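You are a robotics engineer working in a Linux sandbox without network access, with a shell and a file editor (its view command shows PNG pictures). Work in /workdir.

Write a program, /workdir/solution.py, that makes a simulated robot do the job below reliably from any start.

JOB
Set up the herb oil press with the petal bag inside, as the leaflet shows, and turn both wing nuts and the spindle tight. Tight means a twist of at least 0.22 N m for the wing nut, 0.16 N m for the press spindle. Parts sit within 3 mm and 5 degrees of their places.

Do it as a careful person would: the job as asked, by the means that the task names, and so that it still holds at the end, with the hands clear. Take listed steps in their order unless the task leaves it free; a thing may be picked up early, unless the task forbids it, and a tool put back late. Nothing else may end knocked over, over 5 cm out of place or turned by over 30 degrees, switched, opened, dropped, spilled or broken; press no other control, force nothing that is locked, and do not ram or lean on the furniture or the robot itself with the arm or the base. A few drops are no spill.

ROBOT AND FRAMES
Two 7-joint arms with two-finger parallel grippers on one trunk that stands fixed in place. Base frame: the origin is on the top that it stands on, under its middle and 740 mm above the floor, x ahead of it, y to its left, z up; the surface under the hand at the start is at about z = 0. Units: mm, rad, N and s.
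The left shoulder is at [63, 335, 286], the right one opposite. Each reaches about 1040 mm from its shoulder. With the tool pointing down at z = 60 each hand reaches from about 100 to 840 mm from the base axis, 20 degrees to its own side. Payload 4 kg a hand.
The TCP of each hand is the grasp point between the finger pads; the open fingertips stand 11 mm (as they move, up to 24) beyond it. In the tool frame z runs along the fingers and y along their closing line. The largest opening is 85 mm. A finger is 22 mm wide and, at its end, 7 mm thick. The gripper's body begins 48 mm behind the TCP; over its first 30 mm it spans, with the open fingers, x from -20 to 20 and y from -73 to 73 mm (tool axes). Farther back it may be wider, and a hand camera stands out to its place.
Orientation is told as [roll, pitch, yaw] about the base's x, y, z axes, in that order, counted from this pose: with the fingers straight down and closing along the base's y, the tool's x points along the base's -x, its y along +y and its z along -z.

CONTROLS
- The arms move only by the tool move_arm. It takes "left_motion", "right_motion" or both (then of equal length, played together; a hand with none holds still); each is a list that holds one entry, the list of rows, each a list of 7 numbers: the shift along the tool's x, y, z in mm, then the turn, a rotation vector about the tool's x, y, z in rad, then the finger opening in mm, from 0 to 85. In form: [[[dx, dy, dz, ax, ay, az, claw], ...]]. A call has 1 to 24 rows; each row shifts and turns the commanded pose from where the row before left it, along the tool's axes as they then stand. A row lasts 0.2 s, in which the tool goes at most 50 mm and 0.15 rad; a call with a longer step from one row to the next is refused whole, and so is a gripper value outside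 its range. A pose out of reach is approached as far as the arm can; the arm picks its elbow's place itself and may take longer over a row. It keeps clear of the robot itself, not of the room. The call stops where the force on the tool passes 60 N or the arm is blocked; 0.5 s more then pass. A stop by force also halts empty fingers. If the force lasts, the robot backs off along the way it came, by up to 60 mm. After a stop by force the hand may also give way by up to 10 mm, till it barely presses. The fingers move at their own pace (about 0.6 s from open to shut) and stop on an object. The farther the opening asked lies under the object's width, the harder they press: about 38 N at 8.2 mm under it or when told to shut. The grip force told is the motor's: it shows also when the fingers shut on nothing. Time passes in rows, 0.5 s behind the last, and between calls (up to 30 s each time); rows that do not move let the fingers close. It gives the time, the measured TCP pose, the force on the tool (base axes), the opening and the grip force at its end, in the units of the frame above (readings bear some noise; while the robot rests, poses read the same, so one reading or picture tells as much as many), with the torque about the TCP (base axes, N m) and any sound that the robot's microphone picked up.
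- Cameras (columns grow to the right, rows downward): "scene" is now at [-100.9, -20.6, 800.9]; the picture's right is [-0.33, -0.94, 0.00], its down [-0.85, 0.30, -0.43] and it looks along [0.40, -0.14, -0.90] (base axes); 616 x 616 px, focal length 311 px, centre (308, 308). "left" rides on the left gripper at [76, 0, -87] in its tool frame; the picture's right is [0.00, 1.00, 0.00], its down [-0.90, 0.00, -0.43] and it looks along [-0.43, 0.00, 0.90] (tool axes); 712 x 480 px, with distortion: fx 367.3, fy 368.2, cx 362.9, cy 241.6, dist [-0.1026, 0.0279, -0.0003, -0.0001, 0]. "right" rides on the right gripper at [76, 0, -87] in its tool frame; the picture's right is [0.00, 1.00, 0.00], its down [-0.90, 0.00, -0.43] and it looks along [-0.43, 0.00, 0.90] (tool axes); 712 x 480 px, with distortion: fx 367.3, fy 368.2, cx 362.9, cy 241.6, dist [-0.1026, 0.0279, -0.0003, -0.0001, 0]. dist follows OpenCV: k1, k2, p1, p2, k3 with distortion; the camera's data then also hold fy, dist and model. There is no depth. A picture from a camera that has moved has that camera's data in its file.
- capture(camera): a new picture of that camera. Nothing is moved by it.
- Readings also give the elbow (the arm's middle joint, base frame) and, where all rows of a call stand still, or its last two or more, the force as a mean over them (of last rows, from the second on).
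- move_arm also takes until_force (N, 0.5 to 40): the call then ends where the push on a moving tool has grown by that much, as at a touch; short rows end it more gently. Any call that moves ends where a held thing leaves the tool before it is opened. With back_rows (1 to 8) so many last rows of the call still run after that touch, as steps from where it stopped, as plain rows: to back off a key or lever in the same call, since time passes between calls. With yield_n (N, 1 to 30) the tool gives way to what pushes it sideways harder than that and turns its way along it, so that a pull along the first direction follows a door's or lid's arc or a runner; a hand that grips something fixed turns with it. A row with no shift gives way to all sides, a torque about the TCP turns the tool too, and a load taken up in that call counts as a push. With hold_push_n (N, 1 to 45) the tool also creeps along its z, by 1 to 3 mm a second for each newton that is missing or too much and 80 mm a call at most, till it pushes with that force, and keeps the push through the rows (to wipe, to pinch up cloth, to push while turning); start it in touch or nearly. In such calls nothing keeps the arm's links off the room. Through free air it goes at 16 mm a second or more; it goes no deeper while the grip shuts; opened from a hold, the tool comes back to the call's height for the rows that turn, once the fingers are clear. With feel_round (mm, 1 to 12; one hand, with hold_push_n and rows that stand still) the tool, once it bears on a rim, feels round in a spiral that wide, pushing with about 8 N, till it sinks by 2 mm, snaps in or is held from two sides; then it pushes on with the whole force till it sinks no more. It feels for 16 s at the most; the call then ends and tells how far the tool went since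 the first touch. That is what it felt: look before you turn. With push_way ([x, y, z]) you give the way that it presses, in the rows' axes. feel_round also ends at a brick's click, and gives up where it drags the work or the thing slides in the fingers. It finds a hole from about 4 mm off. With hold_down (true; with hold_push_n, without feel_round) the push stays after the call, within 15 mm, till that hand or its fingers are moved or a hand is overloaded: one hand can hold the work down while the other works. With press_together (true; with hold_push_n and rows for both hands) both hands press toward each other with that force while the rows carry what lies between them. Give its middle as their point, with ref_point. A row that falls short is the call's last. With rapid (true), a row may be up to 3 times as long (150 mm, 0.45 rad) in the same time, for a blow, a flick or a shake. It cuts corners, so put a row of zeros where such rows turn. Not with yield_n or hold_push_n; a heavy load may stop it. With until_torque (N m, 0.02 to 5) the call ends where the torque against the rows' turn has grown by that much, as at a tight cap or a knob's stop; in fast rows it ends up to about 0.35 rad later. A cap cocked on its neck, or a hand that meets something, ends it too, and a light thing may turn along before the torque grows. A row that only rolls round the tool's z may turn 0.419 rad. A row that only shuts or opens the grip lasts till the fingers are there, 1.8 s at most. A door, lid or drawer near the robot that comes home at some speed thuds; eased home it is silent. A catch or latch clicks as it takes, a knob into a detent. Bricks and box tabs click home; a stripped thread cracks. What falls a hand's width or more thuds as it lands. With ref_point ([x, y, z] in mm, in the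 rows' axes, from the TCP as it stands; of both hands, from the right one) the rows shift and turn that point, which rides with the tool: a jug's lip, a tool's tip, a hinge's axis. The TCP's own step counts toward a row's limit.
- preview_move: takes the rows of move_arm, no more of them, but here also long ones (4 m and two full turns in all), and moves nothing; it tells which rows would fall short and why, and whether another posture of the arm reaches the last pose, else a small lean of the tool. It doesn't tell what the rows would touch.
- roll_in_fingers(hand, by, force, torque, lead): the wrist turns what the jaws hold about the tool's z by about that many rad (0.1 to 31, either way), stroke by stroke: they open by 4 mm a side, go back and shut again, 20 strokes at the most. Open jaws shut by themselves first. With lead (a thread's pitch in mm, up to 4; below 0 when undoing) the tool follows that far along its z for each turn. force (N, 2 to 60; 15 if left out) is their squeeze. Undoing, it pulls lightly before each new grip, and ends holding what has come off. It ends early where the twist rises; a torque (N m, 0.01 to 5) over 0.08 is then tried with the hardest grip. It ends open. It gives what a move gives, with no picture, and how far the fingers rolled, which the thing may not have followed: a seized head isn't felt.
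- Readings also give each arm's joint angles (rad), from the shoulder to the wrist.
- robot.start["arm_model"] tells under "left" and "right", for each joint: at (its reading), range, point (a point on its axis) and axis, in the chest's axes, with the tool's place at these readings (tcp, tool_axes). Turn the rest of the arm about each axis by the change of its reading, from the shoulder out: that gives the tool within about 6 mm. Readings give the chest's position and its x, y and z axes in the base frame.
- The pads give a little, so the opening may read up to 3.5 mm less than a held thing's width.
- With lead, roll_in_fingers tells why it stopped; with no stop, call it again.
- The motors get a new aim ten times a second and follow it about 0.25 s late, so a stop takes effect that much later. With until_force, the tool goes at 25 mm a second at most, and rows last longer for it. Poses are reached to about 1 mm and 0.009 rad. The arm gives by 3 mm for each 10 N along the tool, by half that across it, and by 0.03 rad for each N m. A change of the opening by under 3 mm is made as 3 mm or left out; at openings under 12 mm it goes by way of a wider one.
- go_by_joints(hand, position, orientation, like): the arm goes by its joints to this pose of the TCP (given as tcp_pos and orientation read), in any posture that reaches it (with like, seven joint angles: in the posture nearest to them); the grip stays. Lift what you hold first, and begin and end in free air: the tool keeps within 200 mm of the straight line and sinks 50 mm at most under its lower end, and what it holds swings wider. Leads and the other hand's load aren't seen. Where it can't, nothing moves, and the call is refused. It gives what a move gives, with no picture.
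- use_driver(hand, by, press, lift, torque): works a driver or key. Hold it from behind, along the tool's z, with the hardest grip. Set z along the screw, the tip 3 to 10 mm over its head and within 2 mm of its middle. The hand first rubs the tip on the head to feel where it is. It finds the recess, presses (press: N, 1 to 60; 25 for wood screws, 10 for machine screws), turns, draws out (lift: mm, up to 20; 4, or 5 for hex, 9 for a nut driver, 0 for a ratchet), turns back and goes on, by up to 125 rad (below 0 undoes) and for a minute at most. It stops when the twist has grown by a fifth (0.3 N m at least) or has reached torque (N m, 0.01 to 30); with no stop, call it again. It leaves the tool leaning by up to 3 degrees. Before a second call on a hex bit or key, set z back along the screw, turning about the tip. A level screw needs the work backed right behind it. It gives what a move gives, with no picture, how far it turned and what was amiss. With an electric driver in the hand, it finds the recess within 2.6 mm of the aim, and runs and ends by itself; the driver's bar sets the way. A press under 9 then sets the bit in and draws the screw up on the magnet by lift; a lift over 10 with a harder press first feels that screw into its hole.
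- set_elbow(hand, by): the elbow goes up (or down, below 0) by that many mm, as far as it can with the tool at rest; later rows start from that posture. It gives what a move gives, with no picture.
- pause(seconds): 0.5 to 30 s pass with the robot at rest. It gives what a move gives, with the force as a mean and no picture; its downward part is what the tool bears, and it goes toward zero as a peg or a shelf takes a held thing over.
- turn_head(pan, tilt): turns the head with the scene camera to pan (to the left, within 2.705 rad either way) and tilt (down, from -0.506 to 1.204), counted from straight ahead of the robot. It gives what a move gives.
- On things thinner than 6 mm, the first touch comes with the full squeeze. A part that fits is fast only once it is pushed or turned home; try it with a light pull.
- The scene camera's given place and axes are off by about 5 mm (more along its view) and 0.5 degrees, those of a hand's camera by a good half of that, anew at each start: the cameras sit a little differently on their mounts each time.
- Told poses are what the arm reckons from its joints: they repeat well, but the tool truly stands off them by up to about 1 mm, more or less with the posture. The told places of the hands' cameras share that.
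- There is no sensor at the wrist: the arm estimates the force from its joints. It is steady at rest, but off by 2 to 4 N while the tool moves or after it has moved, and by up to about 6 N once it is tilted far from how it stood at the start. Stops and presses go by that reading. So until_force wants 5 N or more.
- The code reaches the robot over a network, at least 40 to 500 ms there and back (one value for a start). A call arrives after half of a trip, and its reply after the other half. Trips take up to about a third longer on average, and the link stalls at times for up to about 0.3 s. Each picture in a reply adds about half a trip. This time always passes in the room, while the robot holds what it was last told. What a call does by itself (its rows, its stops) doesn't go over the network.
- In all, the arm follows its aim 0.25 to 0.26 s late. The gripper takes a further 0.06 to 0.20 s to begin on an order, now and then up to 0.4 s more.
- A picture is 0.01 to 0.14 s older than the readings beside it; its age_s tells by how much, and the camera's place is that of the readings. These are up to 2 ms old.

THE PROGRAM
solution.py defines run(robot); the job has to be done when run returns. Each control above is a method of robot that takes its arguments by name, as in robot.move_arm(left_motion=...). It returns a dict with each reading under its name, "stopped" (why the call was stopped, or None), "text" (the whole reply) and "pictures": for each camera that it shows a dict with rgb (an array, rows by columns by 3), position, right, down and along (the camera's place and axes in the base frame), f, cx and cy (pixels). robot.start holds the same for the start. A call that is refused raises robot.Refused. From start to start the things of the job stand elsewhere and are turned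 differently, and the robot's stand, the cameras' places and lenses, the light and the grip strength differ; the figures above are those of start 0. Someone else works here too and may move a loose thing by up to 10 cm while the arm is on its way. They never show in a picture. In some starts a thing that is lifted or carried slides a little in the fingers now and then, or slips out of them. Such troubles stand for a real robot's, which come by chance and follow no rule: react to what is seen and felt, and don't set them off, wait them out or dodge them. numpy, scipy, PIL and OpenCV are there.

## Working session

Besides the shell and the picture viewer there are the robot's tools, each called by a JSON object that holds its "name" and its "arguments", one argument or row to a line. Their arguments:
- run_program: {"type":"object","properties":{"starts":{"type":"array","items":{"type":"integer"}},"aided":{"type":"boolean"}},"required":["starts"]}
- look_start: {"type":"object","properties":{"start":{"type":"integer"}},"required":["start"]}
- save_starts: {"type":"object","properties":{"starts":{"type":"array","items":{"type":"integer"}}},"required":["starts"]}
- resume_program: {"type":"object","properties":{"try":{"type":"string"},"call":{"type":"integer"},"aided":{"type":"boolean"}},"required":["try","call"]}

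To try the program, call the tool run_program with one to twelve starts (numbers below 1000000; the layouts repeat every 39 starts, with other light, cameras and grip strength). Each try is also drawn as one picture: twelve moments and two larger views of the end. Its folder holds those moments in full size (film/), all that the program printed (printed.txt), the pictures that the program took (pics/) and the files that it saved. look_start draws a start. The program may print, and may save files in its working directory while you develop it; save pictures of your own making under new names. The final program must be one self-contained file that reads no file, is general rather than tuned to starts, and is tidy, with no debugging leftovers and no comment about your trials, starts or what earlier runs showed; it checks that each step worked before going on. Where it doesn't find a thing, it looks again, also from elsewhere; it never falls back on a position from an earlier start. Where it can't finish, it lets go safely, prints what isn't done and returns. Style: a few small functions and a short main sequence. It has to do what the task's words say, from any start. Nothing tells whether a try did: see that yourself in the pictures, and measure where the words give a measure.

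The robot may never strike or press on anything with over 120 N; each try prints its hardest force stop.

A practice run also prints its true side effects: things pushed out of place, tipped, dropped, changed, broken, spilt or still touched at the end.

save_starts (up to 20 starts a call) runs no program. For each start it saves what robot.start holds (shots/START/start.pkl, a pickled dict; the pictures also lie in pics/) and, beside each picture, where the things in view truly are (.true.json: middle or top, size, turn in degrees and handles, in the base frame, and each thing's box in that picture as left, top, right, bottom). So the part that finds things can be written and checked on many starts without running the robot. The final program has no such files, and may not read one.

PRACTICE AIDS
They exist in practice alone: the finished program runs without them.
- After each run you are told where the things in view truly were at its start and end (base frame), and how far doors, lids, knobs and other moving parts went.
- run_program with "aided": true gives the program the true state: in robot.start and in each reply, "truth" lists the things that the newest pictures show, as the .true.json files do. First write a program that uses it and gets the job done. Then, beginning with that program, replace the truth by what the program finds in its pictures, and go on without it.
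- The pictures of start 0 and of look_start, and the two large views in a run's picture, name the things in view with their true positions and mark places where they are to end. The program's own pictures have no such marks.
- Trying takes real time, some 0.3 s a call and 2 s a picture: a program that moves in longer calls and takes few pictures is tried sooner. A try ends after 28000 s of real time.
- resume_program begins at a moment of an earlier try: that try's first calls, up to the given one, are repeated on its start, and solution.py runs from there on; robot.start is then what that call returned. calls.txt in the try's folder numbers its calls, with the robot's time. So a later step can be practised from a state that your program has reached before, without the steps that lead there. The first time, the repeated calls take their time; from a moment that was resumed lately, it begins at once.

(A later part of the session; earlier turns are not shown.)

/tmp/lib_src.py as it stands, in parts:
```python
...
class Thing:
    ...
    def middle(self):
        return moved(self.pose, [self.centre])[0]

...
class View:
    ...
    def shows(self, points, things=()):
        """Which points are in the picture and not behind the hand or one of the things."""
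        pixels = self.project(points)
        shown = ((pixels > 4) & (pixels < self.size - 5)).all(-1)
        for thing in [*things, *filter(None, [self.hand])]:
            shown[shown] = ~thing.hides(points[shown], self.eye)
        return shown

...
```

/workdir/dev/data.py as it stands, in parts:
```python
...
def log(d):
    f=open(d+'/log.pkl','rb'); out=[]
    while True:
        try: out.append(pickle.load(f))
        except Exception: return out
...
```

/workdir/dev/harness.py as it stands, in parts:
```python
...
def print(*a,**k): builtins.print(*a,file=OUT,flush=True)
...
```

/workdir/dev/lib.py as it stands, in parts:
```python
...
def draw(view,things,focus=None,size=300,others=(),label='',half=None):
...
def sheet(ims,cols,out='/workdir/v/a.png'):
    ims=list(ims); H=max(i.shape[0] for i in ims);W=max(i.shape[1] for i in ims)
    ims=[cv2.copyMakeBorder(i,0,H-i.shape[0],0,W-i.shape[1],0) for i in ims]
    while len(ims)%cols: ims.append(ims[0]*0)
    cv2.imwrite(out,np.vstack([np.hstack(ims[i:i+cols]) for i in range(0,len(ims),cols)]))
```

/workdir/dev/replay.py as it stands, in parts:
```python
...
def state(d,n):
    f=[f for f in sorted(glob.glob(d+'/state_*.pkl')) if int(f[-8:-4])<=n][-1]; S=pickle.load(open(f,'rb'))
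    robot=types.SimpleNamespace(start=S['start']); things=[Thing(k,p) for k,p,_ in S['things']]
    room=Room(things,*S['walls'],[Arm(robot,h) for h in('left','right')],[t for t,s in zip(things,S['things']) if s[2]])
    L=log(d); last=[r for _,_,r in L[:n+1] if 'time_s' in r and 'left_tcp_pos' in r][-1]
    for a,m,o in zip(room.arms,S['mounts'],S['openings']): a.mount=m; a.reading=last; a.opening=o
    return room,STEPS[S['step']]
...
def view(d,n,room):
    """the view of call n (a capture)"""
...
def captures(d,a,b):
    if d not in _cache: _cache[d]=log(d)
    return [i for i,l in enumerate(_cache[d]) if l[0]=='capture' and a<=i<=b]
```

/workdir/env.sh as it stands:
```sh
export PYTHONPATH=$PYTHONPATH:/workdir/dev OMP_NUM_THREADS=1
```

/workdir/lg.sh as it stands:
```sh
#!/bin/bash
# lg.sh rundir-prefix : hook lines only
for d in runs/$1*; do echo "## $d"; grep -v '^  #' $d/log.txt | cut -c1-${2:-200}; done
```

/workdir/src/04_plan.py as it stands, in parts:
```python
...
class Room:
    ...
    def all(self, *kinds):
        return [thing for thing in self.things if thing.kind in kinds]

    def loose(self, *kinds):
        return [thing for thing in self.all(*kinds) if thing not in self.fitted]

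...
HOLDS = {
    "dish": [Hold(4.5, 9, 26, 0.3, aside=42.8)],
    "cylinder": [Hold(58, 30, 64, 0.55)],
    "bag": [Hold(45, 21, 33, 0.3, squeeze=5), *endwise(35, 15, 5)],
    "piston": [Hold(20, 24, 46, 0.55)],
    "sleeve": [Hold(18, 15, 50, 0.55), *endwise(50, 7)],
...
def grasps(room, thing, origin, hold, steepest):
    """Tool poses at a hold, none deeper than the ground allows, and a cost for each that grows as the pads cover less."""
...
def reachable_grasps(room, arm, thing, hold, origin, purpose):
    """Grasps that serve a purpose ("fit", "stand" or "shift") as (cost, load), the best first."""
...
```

```bash
cd /workdir && ./lg.sh 022_start23 170 | sed -n '/#158/,/#543/p' | grep -v "sight_base\|find_base\|look_again" | cut -c1-140
```

```text
confirm #158 [237. -46.  81.] err[-0.3  0.9 -0.1] t0/0 local [-0.4 -0.2  0. ] [0s]
carry_out #158 ==== piston done t=290.2 real=396 [5s]
next_move #158 sleeve stand 25 right w18/34 tilt 30>60 to [ 360. -104.    0.] [28s]
inspect #163 sleeve [ 388. -182.    9.] err[-0.1  0.7  0.1] t89/90 moved 0.9 sup 0.90 [1s]
next_move #163 sleeve stand 25 right w18/34 tilt 29>60 to [ 360. -104.    0.] [13s]
pick #171 op 18.0 [ 388. -183.   54.] err[0.1 0.3 0.1] t90/89 [0s]
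check_grasp #175 [ 361. -103.   53.] err[-0.6  0.7 -0.8] t0/0 sup 0.91 SLID [2.2 0.  0.1] [0. 0. 0.] [0s]
lower #181 calls 6 off [ 0.3 -0.1 -0.5] F[ 0.   0.7 -1.4] [ 360. -104.   24.] err[-0.7  1.  -0.6] t0/0 [0s]
next_move #183 sleeve fit 4 right w18/34 tilt 0>0 to [ 237. -118.   61.] [5s]
inspect #188 sleeve [ 360. -105.   25.] err[-0.5  0.4 -0.3] t0/0 moved 0.7 sup 0.94 [1s]
next_move #188 sleeve fit 3 right w18/34 tilt 0>0 to [ 237. -118.   61.] [5s]
pick #196 op 18.0 [ 361. -105.   70.] err[-0.2  0.1 -0.6] t0/0 [0s]
check_grasp #198 [ 236. -117.  194.] err[-0.5 -0.2 -0.3] t0/1 sup 0.90 [0s]
check_grasp #208 [ 237. -118.  173.] err[ 0.4  0.6 -0.8] t0/0 sup 0.81 [0s]
lower #213 calls 15 off [-0.5 -0.5 -1.9] F[0.7 1.7 0.5] [ 237. -118.   84.] err[ 0.4 -0.4 -1.7] t0/0 [0s]
confirm #216 [ 238. -118.   86.] err[ 0.5  0.4 -0.4] t0/0 local [-0.1 -0.3  0. ] [0s]
carry_out #216 ==== sleeve done t=426.3 real=615 [54s]
next_move #216 sleeve shift 26 right w18/34 tilt 8>8 to [360. -19.   9.] [13s]
inspect #220 sleeve [ 310. -182.    9.] err[-0.7  0.3 -0.4] t90/90 moved 0.7 sup 0.86 [1s]
next_move #220 sleeve stand 26 right w18/34 tilt 37>52 to [ 360. -164.    0.] [13s]
TROUBLE #225: something is in the way of the sleeve @ pick < bring < advance < carry_out
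next_move #254 sleeve shift 27 right w18/34 tilt 8>7 to [360. -19.   9.] [12s]
inspect #260 sleeve [ 311. -181.   10.] err[-0.2  0.8  0.6] t87/90 moved 1.1 sup 0.90 [1s]
next_move #260 sleeve stand 26 right w18/34 tilt 34>52 to [ 360. -164.    0.] [14s]
pick #268 op 17.6 [ 310. -182.   54.] err[-1.1  0.7  0.8] t89/90 [0s]
check_grasp #270 [ 361. -164.   54.] err[ 0.2  0.2 -1. ] t0/179 sup 0.80 [0s]
lower #274 calls 4 off [ 0.2 -0.8 -0.1] F[ 1.4  0.7 -1.2] [ 360. -165.   25.] err[ 0.2  0.4 -0.3] t0/180 [0s]
next_move #276 sleeve fit 5 right w18/34 tilt 0>0 to [238.  22.  61.] [4s]
inspect #281 sleeve [ 360. -164.   25.] err[ 0.1  0.2 -0.4] t0/180 moved 0.9 sup 0.92 [1s]
next_move #281 sleeve fit 4 right w18/34 tilt 0>0 to [238.  22.  61.] [3s]
pick #289 op 18.0 [ 359. -164.   69.] err[ 0.1 -0.2 -1.3] t0/180 [0s]
check_grasp #291 [239.  22. 195.] err[-0.4 -0.6 -0.2] t0/180 sup 0.92 [0s]
check_grasp #301 [236.  21. 172.] err[-0.6  0.1 -1.1] t0/179 sup 0.91 [0s]
lower #305 calls 14 off [ 0.7  0.1 -0.7] F[ 0.3 -0.3  0.9] [238.  22.  85.] err[ 0.1 -0.4 -1.3] t0/180 [0s]
confirm #308 [238.  22.  86.] err[ 0.1  0.5 -0.4] t0/180 local [-1.1  0.8  0. ] [0s]
carry_out #308 ==== sleeve done t=635.5 real=966 [66s]
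next_move #308 crossbar fit 4 right w30/46 tilt 8>8 to [238. -49. 111.] [1s]
inspect #313 crossbar [ 378. -434.   15.] err[-0.5  0.7 -0.5] t0/0 moved 0.6 sup 0.79 [1s]
next_move #313 crossbar fit 2 right w30/46 tilt 0>0 to [238. -49. 111.] [0s]
pick #321 op 29.9 [ 377. -434.   61.] err[ 0.2  0.9 -0.5] t0/0 [0s]
check_grasp #324 [239. -48. 177.] err[-0.5 -0.4 -0.9] t0/0 sup 0.93 [0s]
lower #328 calls 4 off [-0.3 -0.1 -0.6] F[ 0.8  0.7 -2.8] [238. -49. 118.] err[-0.3 -0.5 -0.3] t0/0 [0s]
confirm #331 [238. -48. 118.] err[ 0.   0.1 -0.4] t0/0 local [0.1 0.3 0. ] [0s]
carry_out #331 ==== crossbar done t=669.9 real=1030 [3s]
next_move #331 nut shift 28 right w41.5/57.5 tilt 7>8 to [ 453. -445.    9.] [22s]
inspect #335 nut [ 320. -247.   19.] err[-0.2  1.2  1.4] t90/90 moved 1.7 sup 0.86 [1s]
next_move #335 nut shift 26 right w41.5/57.5 tilt 8>7 to [ 453. -445.    9.] [12s]
pick #344 op 42.0 [ 320. -248.   64.] err[ 0.5  0.2 -0.1] t90/90 [0s]
check_grasp #346 [ 451. -438.   37.] err[ 0.9 -3.6 -2.9] t90/89 sup 0.63 SLID [ 3.5 -0.  -1.4] [-0. -0. -0.] [0s]
lower #350 calls 4 off [-0.1  0.3 -3.1] F[-1.1  1.1  4.7] [ 450. -434.    6.] err[ 0.9 -3.7 -3.5] t90/90 [0s]
next_move #352 nut stand 24 right w41.5/57.5 tilt 38>52 to [ 360. -164.    0.] [21s]
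inspect #356 nut [ 449. -430.   10.] err[-1.3  0.5  0.9] t87/90 moved 6.2 sup 0.78 [1s]
next_move #356 nut stand 20 right w41.5/57.5 tilt 42>45 to [ 450. -434.    0.] [2s]
TROUBLE #364: the fingers did not get the nut @ pick < bring < advance < carry_out
next_move #395 nut shift 26 right w18/34 tilt 4>2 to [ 453. -445.    9.] [19s]
inspect #400 nut [ 448. -440.    9.] err[-0.8  0.9 -0.2] t87/90 moved 1.6 sup 0.81 [1s]
next_move #400 nut shift 25 right w41.5/57.5 tilt 3>0 to [ 453. -445.    9.] [8s]
pick #408 op 41.6 [ 448. -440.   55.] err[-0.9  0.9  0.5] t87/90 [0s]
check_grasp #411 [ 450. -434.   38.] err[-0.9  1.   0.5] t90/93 sup 0.82 [0s]
lower #415 calls 4 off [0.6 0.5 0.3] F[0.1 0.9 1.4] [ 451. -434.    9.] err[-0.4  1.5  0.1] t90/93 [0s]
next_move #417 nut shift 25 right w18/34 tilt 0>0 to [ 453. -445.    9.] [21s]
inspect #423 nut [ 451. -434.    9.] err[-0.1  0.7  0.5] t88/90 moved 0.9 sup 0.82 [1s]
next_move #423 nut shift 25 right w18/34 tilt 2>0 to [ 453. -445.    9.] [10s]
pick #430 op 20.0 [ 451. -434.   54.] err[-0.2  1.   0.2] t89/90 [0s]
check_grasp #432 [ 450. -434.   39.] err[ 0.3  0.5 -0.1] t90/91 sup 0.79 [0s]
lower #436 calls 4 off [ 0.2 -0.6  0.4] F[0.2 0.5 0.6] [ 450. -435.    9.] err[0.3 0.4 0.1] t90/91 [0s]
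next_move #438 nut stand 26 right w41.5/57.5 tilt 37>52 to [ 360. -164.    0.] [20s]
inspect #442 nut [ 450. -435.   10.] err[0.3 0.5 1. ] t91/90 moved 0.9 sup 0.83 [1s]
next_move #442 nut stand 23 right w41.5/57.5 tilt 46>45 to [ 450. -434.    0.] [9s]
pick #453 op 42.0 [ 451. -435.   54.] err[-0.4  1.1  0.7] t91/91 [0s]
check_grasp #456 [ 450. -434.   41.] err[-0.1  0.6  1.2] t0/1 sup 0.64 [0s]
lower #460 calls 4 off [0.2 0.  1.7] F[ 1.1  0.3 -0.3] [ 450. -434.   13.] err[0.2 1.  0.9] t0/0 [0s]
next_move #462 nut fit 5 right w18/34 tilt 0>0 to [ 238. -118.  131.] [1s]
inspect #467 nut [ 450. -433.   12.] err[-0.1  0.7 -0.5] t0/0 moved 1.5 sup 0.81 [1s]
next_move #467 nut fit 4 right w18/34 tilt 0>0 to [ 238. -118.  131.] [1s]
pick #476 op 18.0 [ 450. -433.   57.] err[ 0.  -0.1 -0.6] t0/0 [0s]
check_grasp #479 [ 239. -117.  180.] err[-0.1  0.4 -0.1] t0/0 sup 0.90 [0s]
lower #483 calls 4 off [ 0.  -0.3  0.3] F[0.  0.1 1.9] [ 238. -118.  143.] err[-0.2 -0.1  0. ] t0/0 [0s]
confirm #486 [ 237. -118.  142.] err[-0.6 -0.1 -0.7] t0/0 local [0.1 0.2 0. ] [0s]
twist_rises #522 False calls 16 T -0.07 [0s]
twist_rises #540 True calls 5 T 0.46 [0s]
turn_nut #541 calls 51 [0s]
```

```bash
cd /workdir && . ./env.sh; c(){ grep "^  #" runs/$1/log.txt | awk -v a=$2 -v b=$3 '{n=substr($1,2)+0} n>=a&&n<=b' | cut -c3-${4:-210}; }; echo 'c(){ grep "^  #" /workdir/runs/$1/log.txt | awk -v a=$2 -v b=$3 '"'"'{n=substr($1,2)+0} n>=a&&n<=b'"'"' | cut -c3-${4:-210}; }' >> env.sh; c 022_start23 199 213 170; c 022_start23 222 225; c 022_start23 360 364;  echo; c 022_start4 252 256; c 022_start4 453 457 230; ./lg.sh 022_start4 | grep -B3 "TROUBLE #256\|TROUBLE #457" | cut -c1-130
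python3 - <<'EOF'
from lib import *
for d in sorted(glob.glob('runs/02[12]_*')):
    last=None
    for n,k,r in log(d):
        T={t['name'].split()[-1]:t for t in r.get('truth') or []}
        if all(x in T for x in('bag','base','cylinder','dish')) and np.linalg.norm(np.subtract(T['bag']['centre'],T['base']['centre'])[:2])<10 and T['bag']['centre'][2]<50: last=T
    if last: print(d,*[f"{x} {np.subtract(last[x]['centre'],last['base']['centre'])[:2]}" for x in('dish','cylinder','bag')],last['bag']['tilt'],last['bag']['centre'][2])
EOF
```

```text
#199 t406.9 r 1  p[238.9,-117.2,215.2] o[0.0,0.002,-2.489] F[0.3,0.7,-0.2] Tz0.03 op8.0/18.0 g19.8 q[0.6,0.1,-0.3,2.1,0.0,1.0,-0.2]   [1.8|575]
#200 t408.5 r 5 {'until_force': 6} p[238.2,-117.4,191.6] o[0.0,0.004,-2.48] F[0.3,0.4,0.5] Tz0.01 op8.0/17.6 g19.0 q[0.6,0.1,-0.3,2.2,0.0,0.9,-0.3]   [2.7|578]
#201 t409.2 r 1  p[237.4,-118.5,190.5] o[-0.005,-0.004,-2.489] F[0.2,0.0,0.1] Tz-0.11 op8.0/17.6 g19.5 q[0.6,0.1,-0.3,2.2,0.0,0.9,-0.3]   [1.3|579]
#202 t410.0 r 1  p[239.0,-117.3,192.3] o[-0.005,-0.004,-2.489] F[-0.4,-0.1,0.4] Tz-0.16 op8.0/17.6 g19.3 q[0.6,0.1,-0.3,2.2,0.0,0.9,-0.3]   [1.4|580]
#203 t410.8 r 1  p[237.9,-118.5,190.8] o[-0.005,-0.004,-2.489] F[-0.2,0.1,-0.2] Tz-0.15 op8.0/17.6 g18.8 q[0.6,0.1,-0.3,2.2,0.0,0.9,-0.3]   [1.7|582]
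#204 t412.6 r 18 {'until_force': 6} p[237.5,-118.4,171.0] o[-0.005,-0.004,-2.489] F[1.1,1.2,1.3] Tz-0.11 op8.0/17.6 g19.1 q[0.6,0.1,-0.3,2.2,0.1,0.8,-0.3] stopped in ro
#205 t413.6 r 14 {'until_force': 6} p[237.6,-118.4,171.0] o[-0.005,-0.004,-2.489] F[1.1,1.0,1.2] Tz-0.12 op8.0/17.6 g19.4 q[0.6,0.1,-0.3,2.2,0.1,0.8,-0.3] stopped in ro
#206 t414.6 r 14 {'until_force': 6} p[237.7,-118.4,170.9] o[-0.005,-0.002,-2.489] F[1.5,1.4,1.0] Tz-0.15 op8.0/17.6 g19.1 q[0.6,0.1,-0.3,2.2,0.1,0.8,-0.3] stopped in ro
#207 t415.7 r 3  p[237.6,-118.3,195.1] o[0.0,-0.003,-2.484] F[0.9,0.3,-1.5] Tz-0.06 op8.0/17.6 g19.2 q[0.6,0.1,-0.3,2.2,0.0,0.9,-0.3]   [2.2|592]
#208 capture right  [1.0]
#209 t416.8 r 1  p[238.7,-118.0,195.1] o[0.0,-0.003,-2.484] F[0.1,1.2,-1.3] Tz-0.02 op8.0/17.6 g19.0 q[0.6,0.1,-0.3,2.2,0.0,0.9,-0.3]   [1.5|594]
#210 t417.6 r 1 {'until_force': 6} p[237.8,-117.4,191.0] o[0.005,0.002,-2.482] F[0.8,0.3,-0.6] Tz0.0 op8.0/17.6 g19.4 q[0.6,0.1,-0.3,2.2,0.1,0.9,-0.3]   [1.4|596]
#211 t418.4 r 1  p[237.9,-117.7,190.8] o[-0.009,0.002,-2.483] F[-0.5,-0.1,-0.2] Tz-0.04 op8.0/17.6 g19.1 q[0.6,0.1,-0.3,2.2,0.0,0.9,-0.2]   [1.4|597]
#212 t420.3 r 18 {'until_force': 6} p[238.5,-117.4,170.6] o[-0.002,0.007,-2.491] F[0.1,0.0,-0.7] Tz-0.1 op8.0/17.6 g19.3 q[0.6,0.1,-0.3,2.2,0.1,0.8,-0.3] stopped in row
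#213 t424.0 r 14 {'until_force': 6} p[237.4,-118.3,106.2] o[0.002,0.002,-2.48] F[0.7,1.7,0.5] Tz-0.08 op8.0/17.6 g18.6 q[0.6,0.3,-0.3,2.3,0.2,0.5,-0.4] stopped in row 1
#222 t463.4 r 7  p[310.5,-236.8,63.1] o[0.002,-0.66,1.58] F[-0.8,-0.3,0.2] Tz-0.11 op34.0/34.3 g0.0 q[-0.5,0.7,-0.2,2.4,-1.0,0.6,-0.2]   [2.4|678]
#223 capture right  [1.5]
#224 t464.4 r 1  p[310.8,-224.2,47.6] o[0.002,-0.649,1.569] F[-0.5,-0.3,1.0] Tz0.17 op34.0/34.3 g0.1 q[-0.5,0.7,-0.3,2.5,-1.2,0.5,-0.1]   [1.1|681]
#225 t466.1 r 5 {'until_force': 8} p[309.7,-214.0,34.1] o[0.0,-0.647,1.569] F[-0.5,-0.8,1.8] Tz0.06 op34.0/34.3 g0.0 q[-0.5,0.8,-0.3,2.5,-1.3,0.4,0.1] stopped in row 5 (right hand): the force on the tool chan
#360 capture right  [1.1]
#361 t776.3 r 1  p[440.0,-396.7,41.1] o[-0.023,-0.756,-1.272] F[0.7,0.2,0.3] Tz-0.34 op57.5/58.1 g0.1 q[0.7,0.8,0.4,2.2,1.1,0.5,0.4]   [0.8|1207]
#362 t777.9 r 5 {'until_force': 8} p[444.5,-413.0,23.8] o[-0.033,-0.752,-1.266] F[0.9,0.6,0.4] Tz-0.3 op57.5/58.1 g0.0 q[0.7,0.9,0.5,2.2,1.1,0.4,0.4]   [1.2|1208]
#363 t778.7 r 1  p[444.8,-413.6,23.9] o[-0.037,-0.759,-1.271] F[0.6,0.8,0.3] Tz-0.26 op57.5/58.1 g0.0 q[0.7,0.9,0.4,2.2,1.1,0.5,0.4]   [0.6|1209]
#364 t780.5 r 1  p[444.5,-413.6,25.2] o[-0.031,-0.757,-1.271] F[-0.8,1.6,2.5] Tz-0.12 op31.5/31.7 g0.0 q[0.7,0.9,0.5,2.2,1.1,0.4,0.4] stopped in row 1 (right hand): the held thing left the tool; the commanded

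#252 capture right  [1.0]
#253 t547.1 r 1  p[450.6,-421.5,49.1] o[-0.007,-0.263,1.516] F[-0.9,0.4,-0.7] Tz-0.05 op58.0/58.3 g0.0 q[-0.4,0.7,0.1,1.9,-0.5,0.7,-0.8]   [1.5|781]
#254 t549.0 r 6 {'until_force': 8} p[452.1,-414.1,25.2] o[-0.007,-0.263,1.525] F[0.0,-1.4,0.3] Tz-0.07 op58.0/58.3 g0.0 q[-0.4,0.7,0.1,2.0,-0.5,0.6,-0.8]   [2.0|783]
#255 t550.1 r 1  p[451.5,-414.8,25.0] o[-0.007,-0.263,1.517] F[0.3,0.0,0.5] Tz0.02 op58.0/58.3 g0.1 q[-0.4,0.7,0.1,2.0,-0.5,0.6,-0.8]   [1.0|784]
#256 t551.2 r 1  p[451.6,-414.7,25.0] o[-0.007,-0.263,1.517] F[0.2,-0.2,0.2] Tz0.02 op40.0/40.3 g0.1 q[-0.4,0.7,0.1,2.0,-0.5,0.6,-0.8]   [1.1|785]
#453 t980.9 r set_elbow {'by': 187.98} p[289.1,-450.0,66.4] o[-0.094,-0.337,-2.339] F[1.9,0.6,1.6] Tz-0.02 op/85.1 g0.0 q[-3.1,-0.6,-2.7,2.2,0.0,0.6,1.1]   [1.8|1440]
#454 t984.1 r 12  p[288.3,-450.8,66.5] o[0.092,-0.337,2.337] F[0.5,-0.8,1.8] Tz-0.17 op85.0/85.1 g0.0 q[-3.0,-0.8,-2.1,2.1,-0.7,1.1,0.5]   [3.1|1443]
#455 capture right  [0.9]
#456 t988.3 r set_elbow {'by': 211.23} p[288.4,-450.7,66.4] o[0.094,-0.337,2.339] F[-0.3,0.4,2.3] Tz-0.03 op/85.1 g0.1 q[-3.0,-0.8,-2.2,2.1,-0.6,1.0,0.5]   [3.2|1450]
#457 t990.5 r 8  p[297.5,-469.8,90.5] o[0.073,-0.593,2.22] F[0.5,0.7,2.3] Tz0.11 op57.5/57.2 g0.1 q[-3.1,-1.4,-1.6,1.8,-0.9,1.9,0.9]   [2.0|1452]
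next_move #243 sleeve shift 31 right w18/34 tilt 17>17 to [ 492. -450.    9.] [9s]
inspect #249 sleeve [ 452. -412.    9.] err[ 0.7 -0.8  0.1] t90/90 moved 1.8 sup 0.91 [1s]
next_move #249 sleeve shift 30 right w50/58 tilt 15>15 to [278.  86.  18.] [7s]
TROUBLE #256: the fingers did not get the sleeve @ pick < bring < advance < carry_out
--
next_move #449 nut stand 23 right w41.5/57.5 tilt 47>45 to [ 480. -472.    0.] [8s]
inspect #455 nut [ 282. -451.   18.] err[ 0.6  0.2 -0.5] t91/90 moved 0.5 sup 0.87 [1s]
next_move #455 nut stand 22 right w41.5/57.5 tilt 46>45 to [ 480. -472.    0.] [2s]
TROUBLE #457: the right arm did not get through: it fell short @ follow < go < pick < bring < advance < carry_out
runs/021_start1 dish [0. 0.] cylinder [1. 0.] bag [0. 1.] 180 40.0
runs/021_start27 dish [0. 0.] cylinder [0. 0.] bag [2. 0.] 180 40.0
runs/021_start35 dish [1. 0.] cylinder [0. 0.] bag [ 2. -2.] 0 40.0
runs/022_start22 dish [0. 1.] cylinder [-1.  2.] bag [-2.  2.] 0 40.0
runs/022_start23 dish [0. 0.] cylinder [0. 1.] bag [-1.  1.] 0 40.0
runs/022_start27 dish [ 0. -1.] cylinder [1. 0.] bag [3. 0.] 180 40.0
runs/022_start4 dish [1. 0.] cylinder [1. 0.] bag [1. 1.] 0 40.0
```

```bash
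cd /workdir && . ./env.sh; c 022_start4 384 460 250 | grep -v capture | sed 's/ F\[.*q\[/ q[/; s/ o\[[^]]*\]//' | cut -c1-110 | awk 'NR%3==0 || NR>52'; cat > /tmp/a.py <<'EOF'
from replay import *
d='runs/022_start4'; room,step=state(d,252); th=room.loose('sleeve')[0]
ims=[draw(view(d,n,room),[th],th.middle,330,half=60) for n in captures(d,244,252)]
d='runs/022_start22'; room,step=state(d,187); th=room.loose('crossbar')[0]; print(th.pose)
ims+=[draw(view(d,n,room),[th]+room.all('board','pegs'),th.middle,330,half=120) for n in captures(d,197,220) if view(d,n,room).shows(th.middle[None])[0]][:3]
sheet(ims,3)
for h in HOLDS['crossbar'][:3]:
    t,c=grasps(room,th,th.pose,h,.31); r=reachable_grasps(room,room.arms[1],th,h,th.pose,'fit'); print(len(t),len(r))
EOF
python3 /tmp/a.py; sed -n 12,30p dev/lib.py
```

```text
#388 t823.4 r set_elbow {'by': 159.23} p[210.8,-428.3,64.6] q[-0.3,0.5,0.3,2.4,-0.2,0.6,-1.5]   [2.3|1224]
#392 t831.1 r 6 {'until_force': 8} p[193.7,-427.6,35.9] q[-0.5,0.6,-0.2,2.4,0.4,0.5,-0.1]   [1.7|1230]
#395 t833.8 r 1  p[194.1,-428.8,35.8] q[-0.5,0.6,-0.2,2.4,0.5,0.5,-0.1]   [0.8|1233]
#398 t839.5 r 11  p[242.3,-222.7,196.9] q[-0.3,0.1,-0.4,2.3,-0.4,1.0,-0.8]   [4.1|1240]
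#402 t843.7 r 1  p[241.9,-223.4,172.3] q[-0.3,0.1,-0.4,2.4,-0.4,0.9,-0.8]   [1.0|1246]
#405 t847.7 r 1  p[242.7,-224.0,158.7] q[-0.3,0.2,-0.4,2.4,-0.4,0.8,-0.8]   [1.5|1252]
#409 t856.6 r 4  p[239.5,-217.9,188.4] q[0.0,-0.0,-0.5,2.3,-0.0,0.9,1.6]   [0.9|1260]
#412 t860.4 r 1  p[239.6,-219.6,159.1] q[0.0,0.0,-0.5,2.4,0.0,0.7,1.5]   [0.7|1263]
#415 t866.1 r 1  p[237.3,-219.6,158.6] q[0.1,0.0,-0.4,2.4,0.0,0.7,0.3]   [2.2|1273]
#418 t876.1 r 9 {'until_torque': 0.33} p[239.6,-219.1,157.6] q[-0.1,0.0,-0.6,2.4,0.0,0.7,-1.6]   [6.6|1289]
#421 t887.4 r 10  p[239.0,-219.2,157.7] q[-0.6,0.7,-1.8,2.4,0.8,1.1,0.6]   [4.4|1303]
#424 t897.9 r 9 {'until_torque': 0.33} p[239.5,-219.3,158.2] q[-0.2,0.0,-0.8,2.4,0.0,0.7,-1.6]   [6.4|1320]
#427 t909.2 r 10  p[239.9,-219.7,158.2] q[-0.6,0.8,-1.8,2.4,0.8,1.2,0.5]   [4.5|1334]
#430 t920.7 r 9 {'until_torque': 0.33} p[239.6,-219.0,158.0] q[-0.2,0.0,-0.8,2.4,0.0,0.7,-1.6]   [9.9|1356]
#433 t932.5 r 10  p[239.8,-219.6,157.6] q[-0.6,0.8,-1.8,2.4,0.8,1.2,0.5]   [4.9|1377]
#436 t942.6 r 9 {'until_torque': 0.33} p[239.5,-219.1,158.4] q[-0.2,0.0,-0.8,2.4,0.1,0.7,-1.6]   [5.7|1392]
#439 t954.7 r 10  p[239.4,-219.6,157.8] q[-0.6,0.8,-1.8,2.4,0.8,1.1,0.6]   [3.3|1406]
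#441 t957.5 r 1  p[238.3,-219.5,156.9] q[-0.7,0.3,-1.5,2.4,0.5,0.8,-0.3]   [0.7|1409]
#442 t958.4 r 1  p[238.4,-219.4,156.8] q[-0.7,0.3,-1.5,2.4,0.5,0.8,-0.3]   [0.9|1410]
#443 t959.3 r 1  p[238.2,-219.4,156.7] q[-0.7,0.3,-1.5,2.4,0.4,0.8,-0.3]   [1.4|1412]
#444 t960.2 r 1  p[238.2,-219.2,156.9] q[-0.7,0.3,-1.5,2.4,0.4,0.8,-0.3]   [1.6|1413]
#445 t961.1 r 1  p[238.1,-219.3,156.9] q[-0.7,0.3,-1.5,2.4,0.4,0.8,-0.3]   [1.7|1415]
#446 t962.0 r 1  p[238.1,-219.2,156.8] q[-0.7,0.3,-1.5,2.4,0.4,0.8,-0.3]   [1.7|1417]
#447 t963.6 r 2  p[238.2,-219.7,157.0] q[-0.7,0.4,-1.6,2.4,0.6,0.8,-0.1]   [1.8|1418]
#448 t964.9 r 3  p[238.3,-220.0,202.1] q[-0.9,0.4,-1.9,2.3,0.5,1.0,-0.0]   [0.8|1419]
#450 t975.3 r set_elbow {'by': 179.65} p[238.2,-219.6,201.9] q[-1.4,0.1,-2.0,2.3,0.2,0.9,0.5]   [6.7|1435]
#451 t978.4 r 9  p[288.7,-450.4,66.2] q[-2.7,-0.7,-2.2,2.2,-0.4,0.7,1.7]   [2.4|1437]
#453 t980.9 r set_elbow {'by': 187.98} p[289.1,-450.0,66.4] q[-3.1,-0.6,-2.7,2.2,0.0,0.6,1.1]   [1.8|1440]
#454 t984.1 r 12  p[288.3,-450.8,66.5] q[-3.0,-0.8,-2.1,2.1,-0.7,1.1,0.5]   [3.1|1443]
#456 t988.3 r set_elbow {'by': 211.23} p[288.4,-450.7,66.4] q[-3.0,-0.8,-2.2,2.1,-0.6,1.0,0.5]   [3.2|1450]
#457 t990.5 r 8  p[297.5,-469.8,90.5] q[-3.1,-1.4,-1.6,1.8,-0.9,1.9,0.9]   [2.0|1452]
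#458 t991.6 l 1  p[462.2,334.8,449.5] q[-0.2,0.2,-0.3,1.1,0.1,1.8,-0.1]   [0.9|1453]
#459 t992.5 l 1  p[462.2,334.8,449.6] q[-0.2,0.2,-0.3,1.1,0.1,1.8,-0.1]   [0.7|1454]
#460 t993.6 r 1  p[297.5,-469.8,90.6] q[-3.1,-1.4,-1.6,1.8,-0.9,1.9,0.9]   [0.8|1454]
    if focus is None: s=1; c=view.size/2; W,H=view.size
    else:
        c=view.project(focus.middle); h=half or np.linalg.norm(view.slopes(focus.middle),2)*focus.radius*1.15; s=size/2/h; W=H=size
    M=np.array([[s,0,W/2-s*c[0]],[0,s,H/2-s*c[1]]]); im=cv2.warpAffine(view.rgb[...,::-1].copy(),M,(int(W),int(H)),flags=cv2.INTER_CUBIC)
    im=(255*(np.clip(im,0,255)/255.)**.75).astype('u1')
    for t in things:
        P,n,w=seen_edges(t,t.pose[None],view,[o for o in others if o is not t])
        for p in view.project(P[w>0])@M[:,:2].T+M[:,2]: cv2.circle(im,(int(p[0]*4),int(p[1]*4)),3,(255,0,255),-1,cv2.LINE_AA,2)
    cv2.putText(im,label,(2,12),0,.42,(0,0,0),3);cv2.putText(im,label,(2,12),0,.42,(0,255,255),1)
    return im
def sheet(ims,cols,out='/workdir/v/a.png'):
    ims=list(ims); H=max(i.shape[0] for i in ims);W=max(i.shape[1] for i in ims)
    ims=[cv2.copyMakeBorder(i,0,H-i.shape[0],0,W-i.shape[1],0) for i in ims]
    while len(ims)%cols: ims.append(ims[0]*0)
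    cv2.imwrite(out,np.vstack([np.hstack(ims[i:i+cols]) for i in range(0,len(ims),cols)]))Traceback (most recent call last):
  File "/tmp/a.py", line 3, in <module>
    ims=[draw(view(d,n,room),[th],th.middle,330,half=60) for n in captures(d,244,252)]
         ~~~~^^^^^^^^^^^^^^^^^^^^^^^^^^^^^^^^^^^^^^^^^^^
  File "/workdir/dev/lib.py", line 14, in draw
    c=view.project(focus.middle); h=half or np.linalg.norm(view.slopes(focus.middle),2)*focus.radius*1.15; s=size/2/h; W=H=size
                   ^^^^^^^^^^^^
AttributeError: 'numpy.ndarray' object has no attribute 'middle'
```

```bash
cd /workdir && . ./env.sh; sed -i 's/th.middle,330/th,330/' /tmp/a.py; sed -i 's/330,half=60/330,half=110/' /tmp/a.py; python3 /tmp/a.py
```

```text
[[   1.      0.02   -0.01  349.86]
 [  -0.03    0.9    -0.43 -544.82]
 [   0.      0.43    0.9     5.86]
 [   0.      0.      0.      1.  ]]
6 0
6 0
6 0
```

View /workdir/v/a.png

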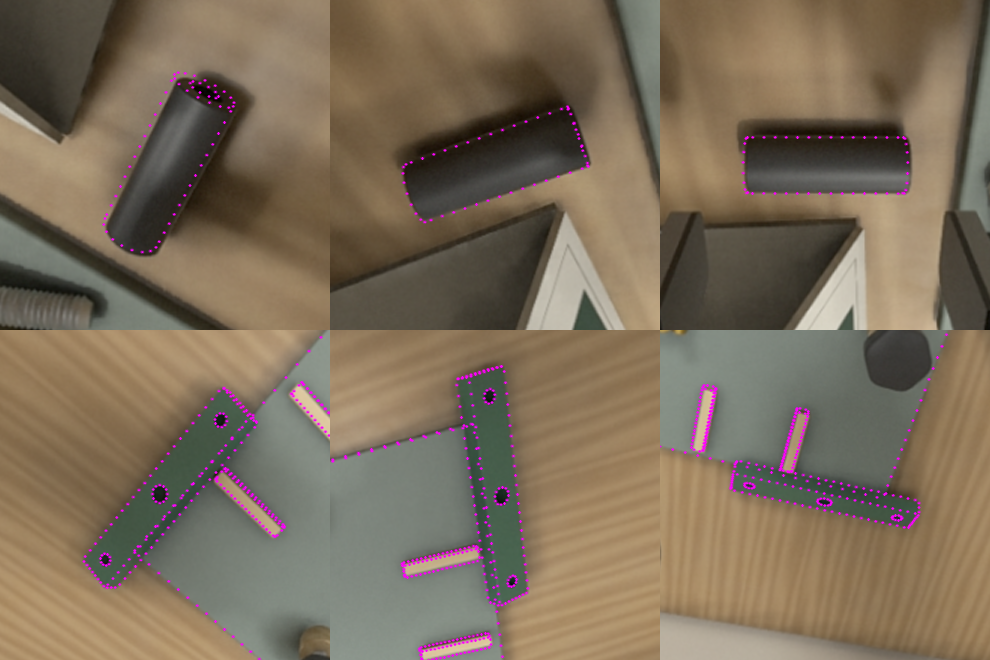

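```bash
cd /workdir && . ./env.sh; python3 - <<'EOF'
from lib import *
L=log('runs/022_start4')
for i in range(244,300):
    n,k,r=L[i]
    T=[(t['centre'],t['yaw']) for t in r.get('truth') or [] if 'sleeve' in t['name'] and t['centre'][2]<50]
    if T and i<275: print(i,T)
EOF
c 022_start4 256 259 150; ./lg.sh 022_start4 | sed -n '/TROUBLE #256/,/#352/p' | grep "next_m\|pick\|insp" | cut -c1-120
```

```text
244 [([451.0, -411.0, 9.0], -93.0)]
245 [([451.0, -411.0, 9.0], -93.0)]
246 [([451.0, -411.0, 9.0], -93.0)]
247 [([451.0, -411.0, 9.0], -93.0)]
248 [([451.0, -411.0, 9.0], -93.0)]
249 [([451.0, -411.0, 9.0], -93.0)]
250 [([451.0, -411.0, 9.0], -93.0)]
251 [([451.0, -411.0, 9.0], -93.0)]
252 [([451.0, -411.0, 9.0], -93.0)]
253 [([498.0, -451.0, 9.0], 61.0)]
254 [([498.0, -451.0, 9.0], 61.0)]
255 [([498.0, -451.0, 9.0], 61.0)]
256 [([498.0, -451.0, 9.0], 61.0)]
257 [([498.0, -451.0, 9.0], 61.0)]
258 [([498.0, -451.0, 9.0], 61.0)]
259 [([498.0, -451.0, 9.0], 61.0)]
260 [([498.0, -451.0, 9.0], 61.0)]
261 [([498.0, -451.0, 9.0], 61.0)]
262 [([498.0, -451.0, 9.0], 61.0)]
263 [([498.0, -451.0, 9.0], 61.0)]
264 [([498.0, -451.0, 9.0], 61.0)]
265 [([498.0, -451.0, 9.0], 61.0)]
266 [([498.0, -451.0, 9.0], 61.0)]
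267 [([498.0, -451.0, 9.0], 61.0)]
268 [([498.0, -451.0, 9.0], 61.0)]
269 [([498.0, -451.0, 9.0], 61.0)]
270 [([498.0, -451.0, 9.0], 61.0)]
271 [([498.0, -451.0, 9.0], 61.0)]
272 [([498.0, -451.0, 9.0], 61.0)]
273 [([498.0, -451.0, 9.0], 61.0)]
274 [([498.0, -451.0, 9.0], 61.0)]
#256 t551.2 r 1  p[451.6,-414.7,25.0] o[-0.007,-0.263,1.517] F[0.2,-0.2,0.2] Tz0.02 op40.0/40.3 g0.1 q[-0.4,0.7,0.1,2.0,-0.5,0.6,-0.8]   [1.1|785]
#257 t552.1 l 1  p[464.0,334.0,450.2] o[0.0,0.0,3.138] F[-0.6,-0.1,-3.0] Tz0.07 op85.0/85.1 g0.0 q[-0.1,0.2,-0.2,1.1,0.0,1.8,-0.0]   [0.8|786]
#258 t553.0 l 1  p[464.0,334.0,450.2] o[0.0,0.0,3.138] F[-0.8,-0.3,-2.9] Tz0.06 op85.0/85.1 g0.0 q[-0.1,0.2,-0.2,1.1,0.0,1.8,-0.0]   [1.0|786]
#259 t554.1 r 1  p[451.6,-414.7,25.0] o[-0.007,-0.263,1.517] F[0.2,-0.2,0.3] Tz0.02 op48.3/48.4 g0.1 q[-0.4,0.7,0.1,2.0,-0.5,0.6,-0.8]   [0.9|787]
TROUBLE #256: the fingers did not get the sleeve @ pick < bring < advance < carry_out
next_move #283 sleeve shift 28 right w18/34 tilt 7>7 to [ 492. -450.    9.] [9s]
inspect #287 sleeve [ 498. -452.    9.] err[ 0.  -0.6  0. ] t90/90 moved 1.4 sup 0.93 [1s]
next_move #287 sleeve shift 27 right w18/34 tilt 8>7 to [288. 120.  18.] [8s]
pick #295 op 18.0 [ 498. -451.   54.] err[ 0.3 -0.4  0.4] t90/90 [0s]
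next_move #304 sleeve stand 21 left w18/34 tilt 45>45 to [450. 218.   0.] [5s]
inspect #309 sleeve [299.  96.  18.] err[-0.1  0.5 -0.3] t90/90 moved 2.7 sup 0.92 [1s]
next_move #309 sleeve stand 21 left w18/34 tilt 45>45 to [450. 218.   0.] [6s]
pick #319 op 17.6 [298.  96.  62.] err[-0.2  0.1  0.4] t90/90 [0s]
next_move #329 sleeve fit 5 left w18/34 tilt 0>0 to [238. -78.  61.] [3s]
inspect #334 sleeve [450. 218.  25.] err[ 0.4  0.1 -0.2] t0/180 moved 0.7 sup 0.91 [1s]
next_move #334 sleeve fit 4 left w18/34 tilt 0>0 to [238. -78.  61.] [3s]
pick #342 op 17.6 [450. 219.  70.] err[ 0.7  0.6 -0.9] t0/180 [0s]
```

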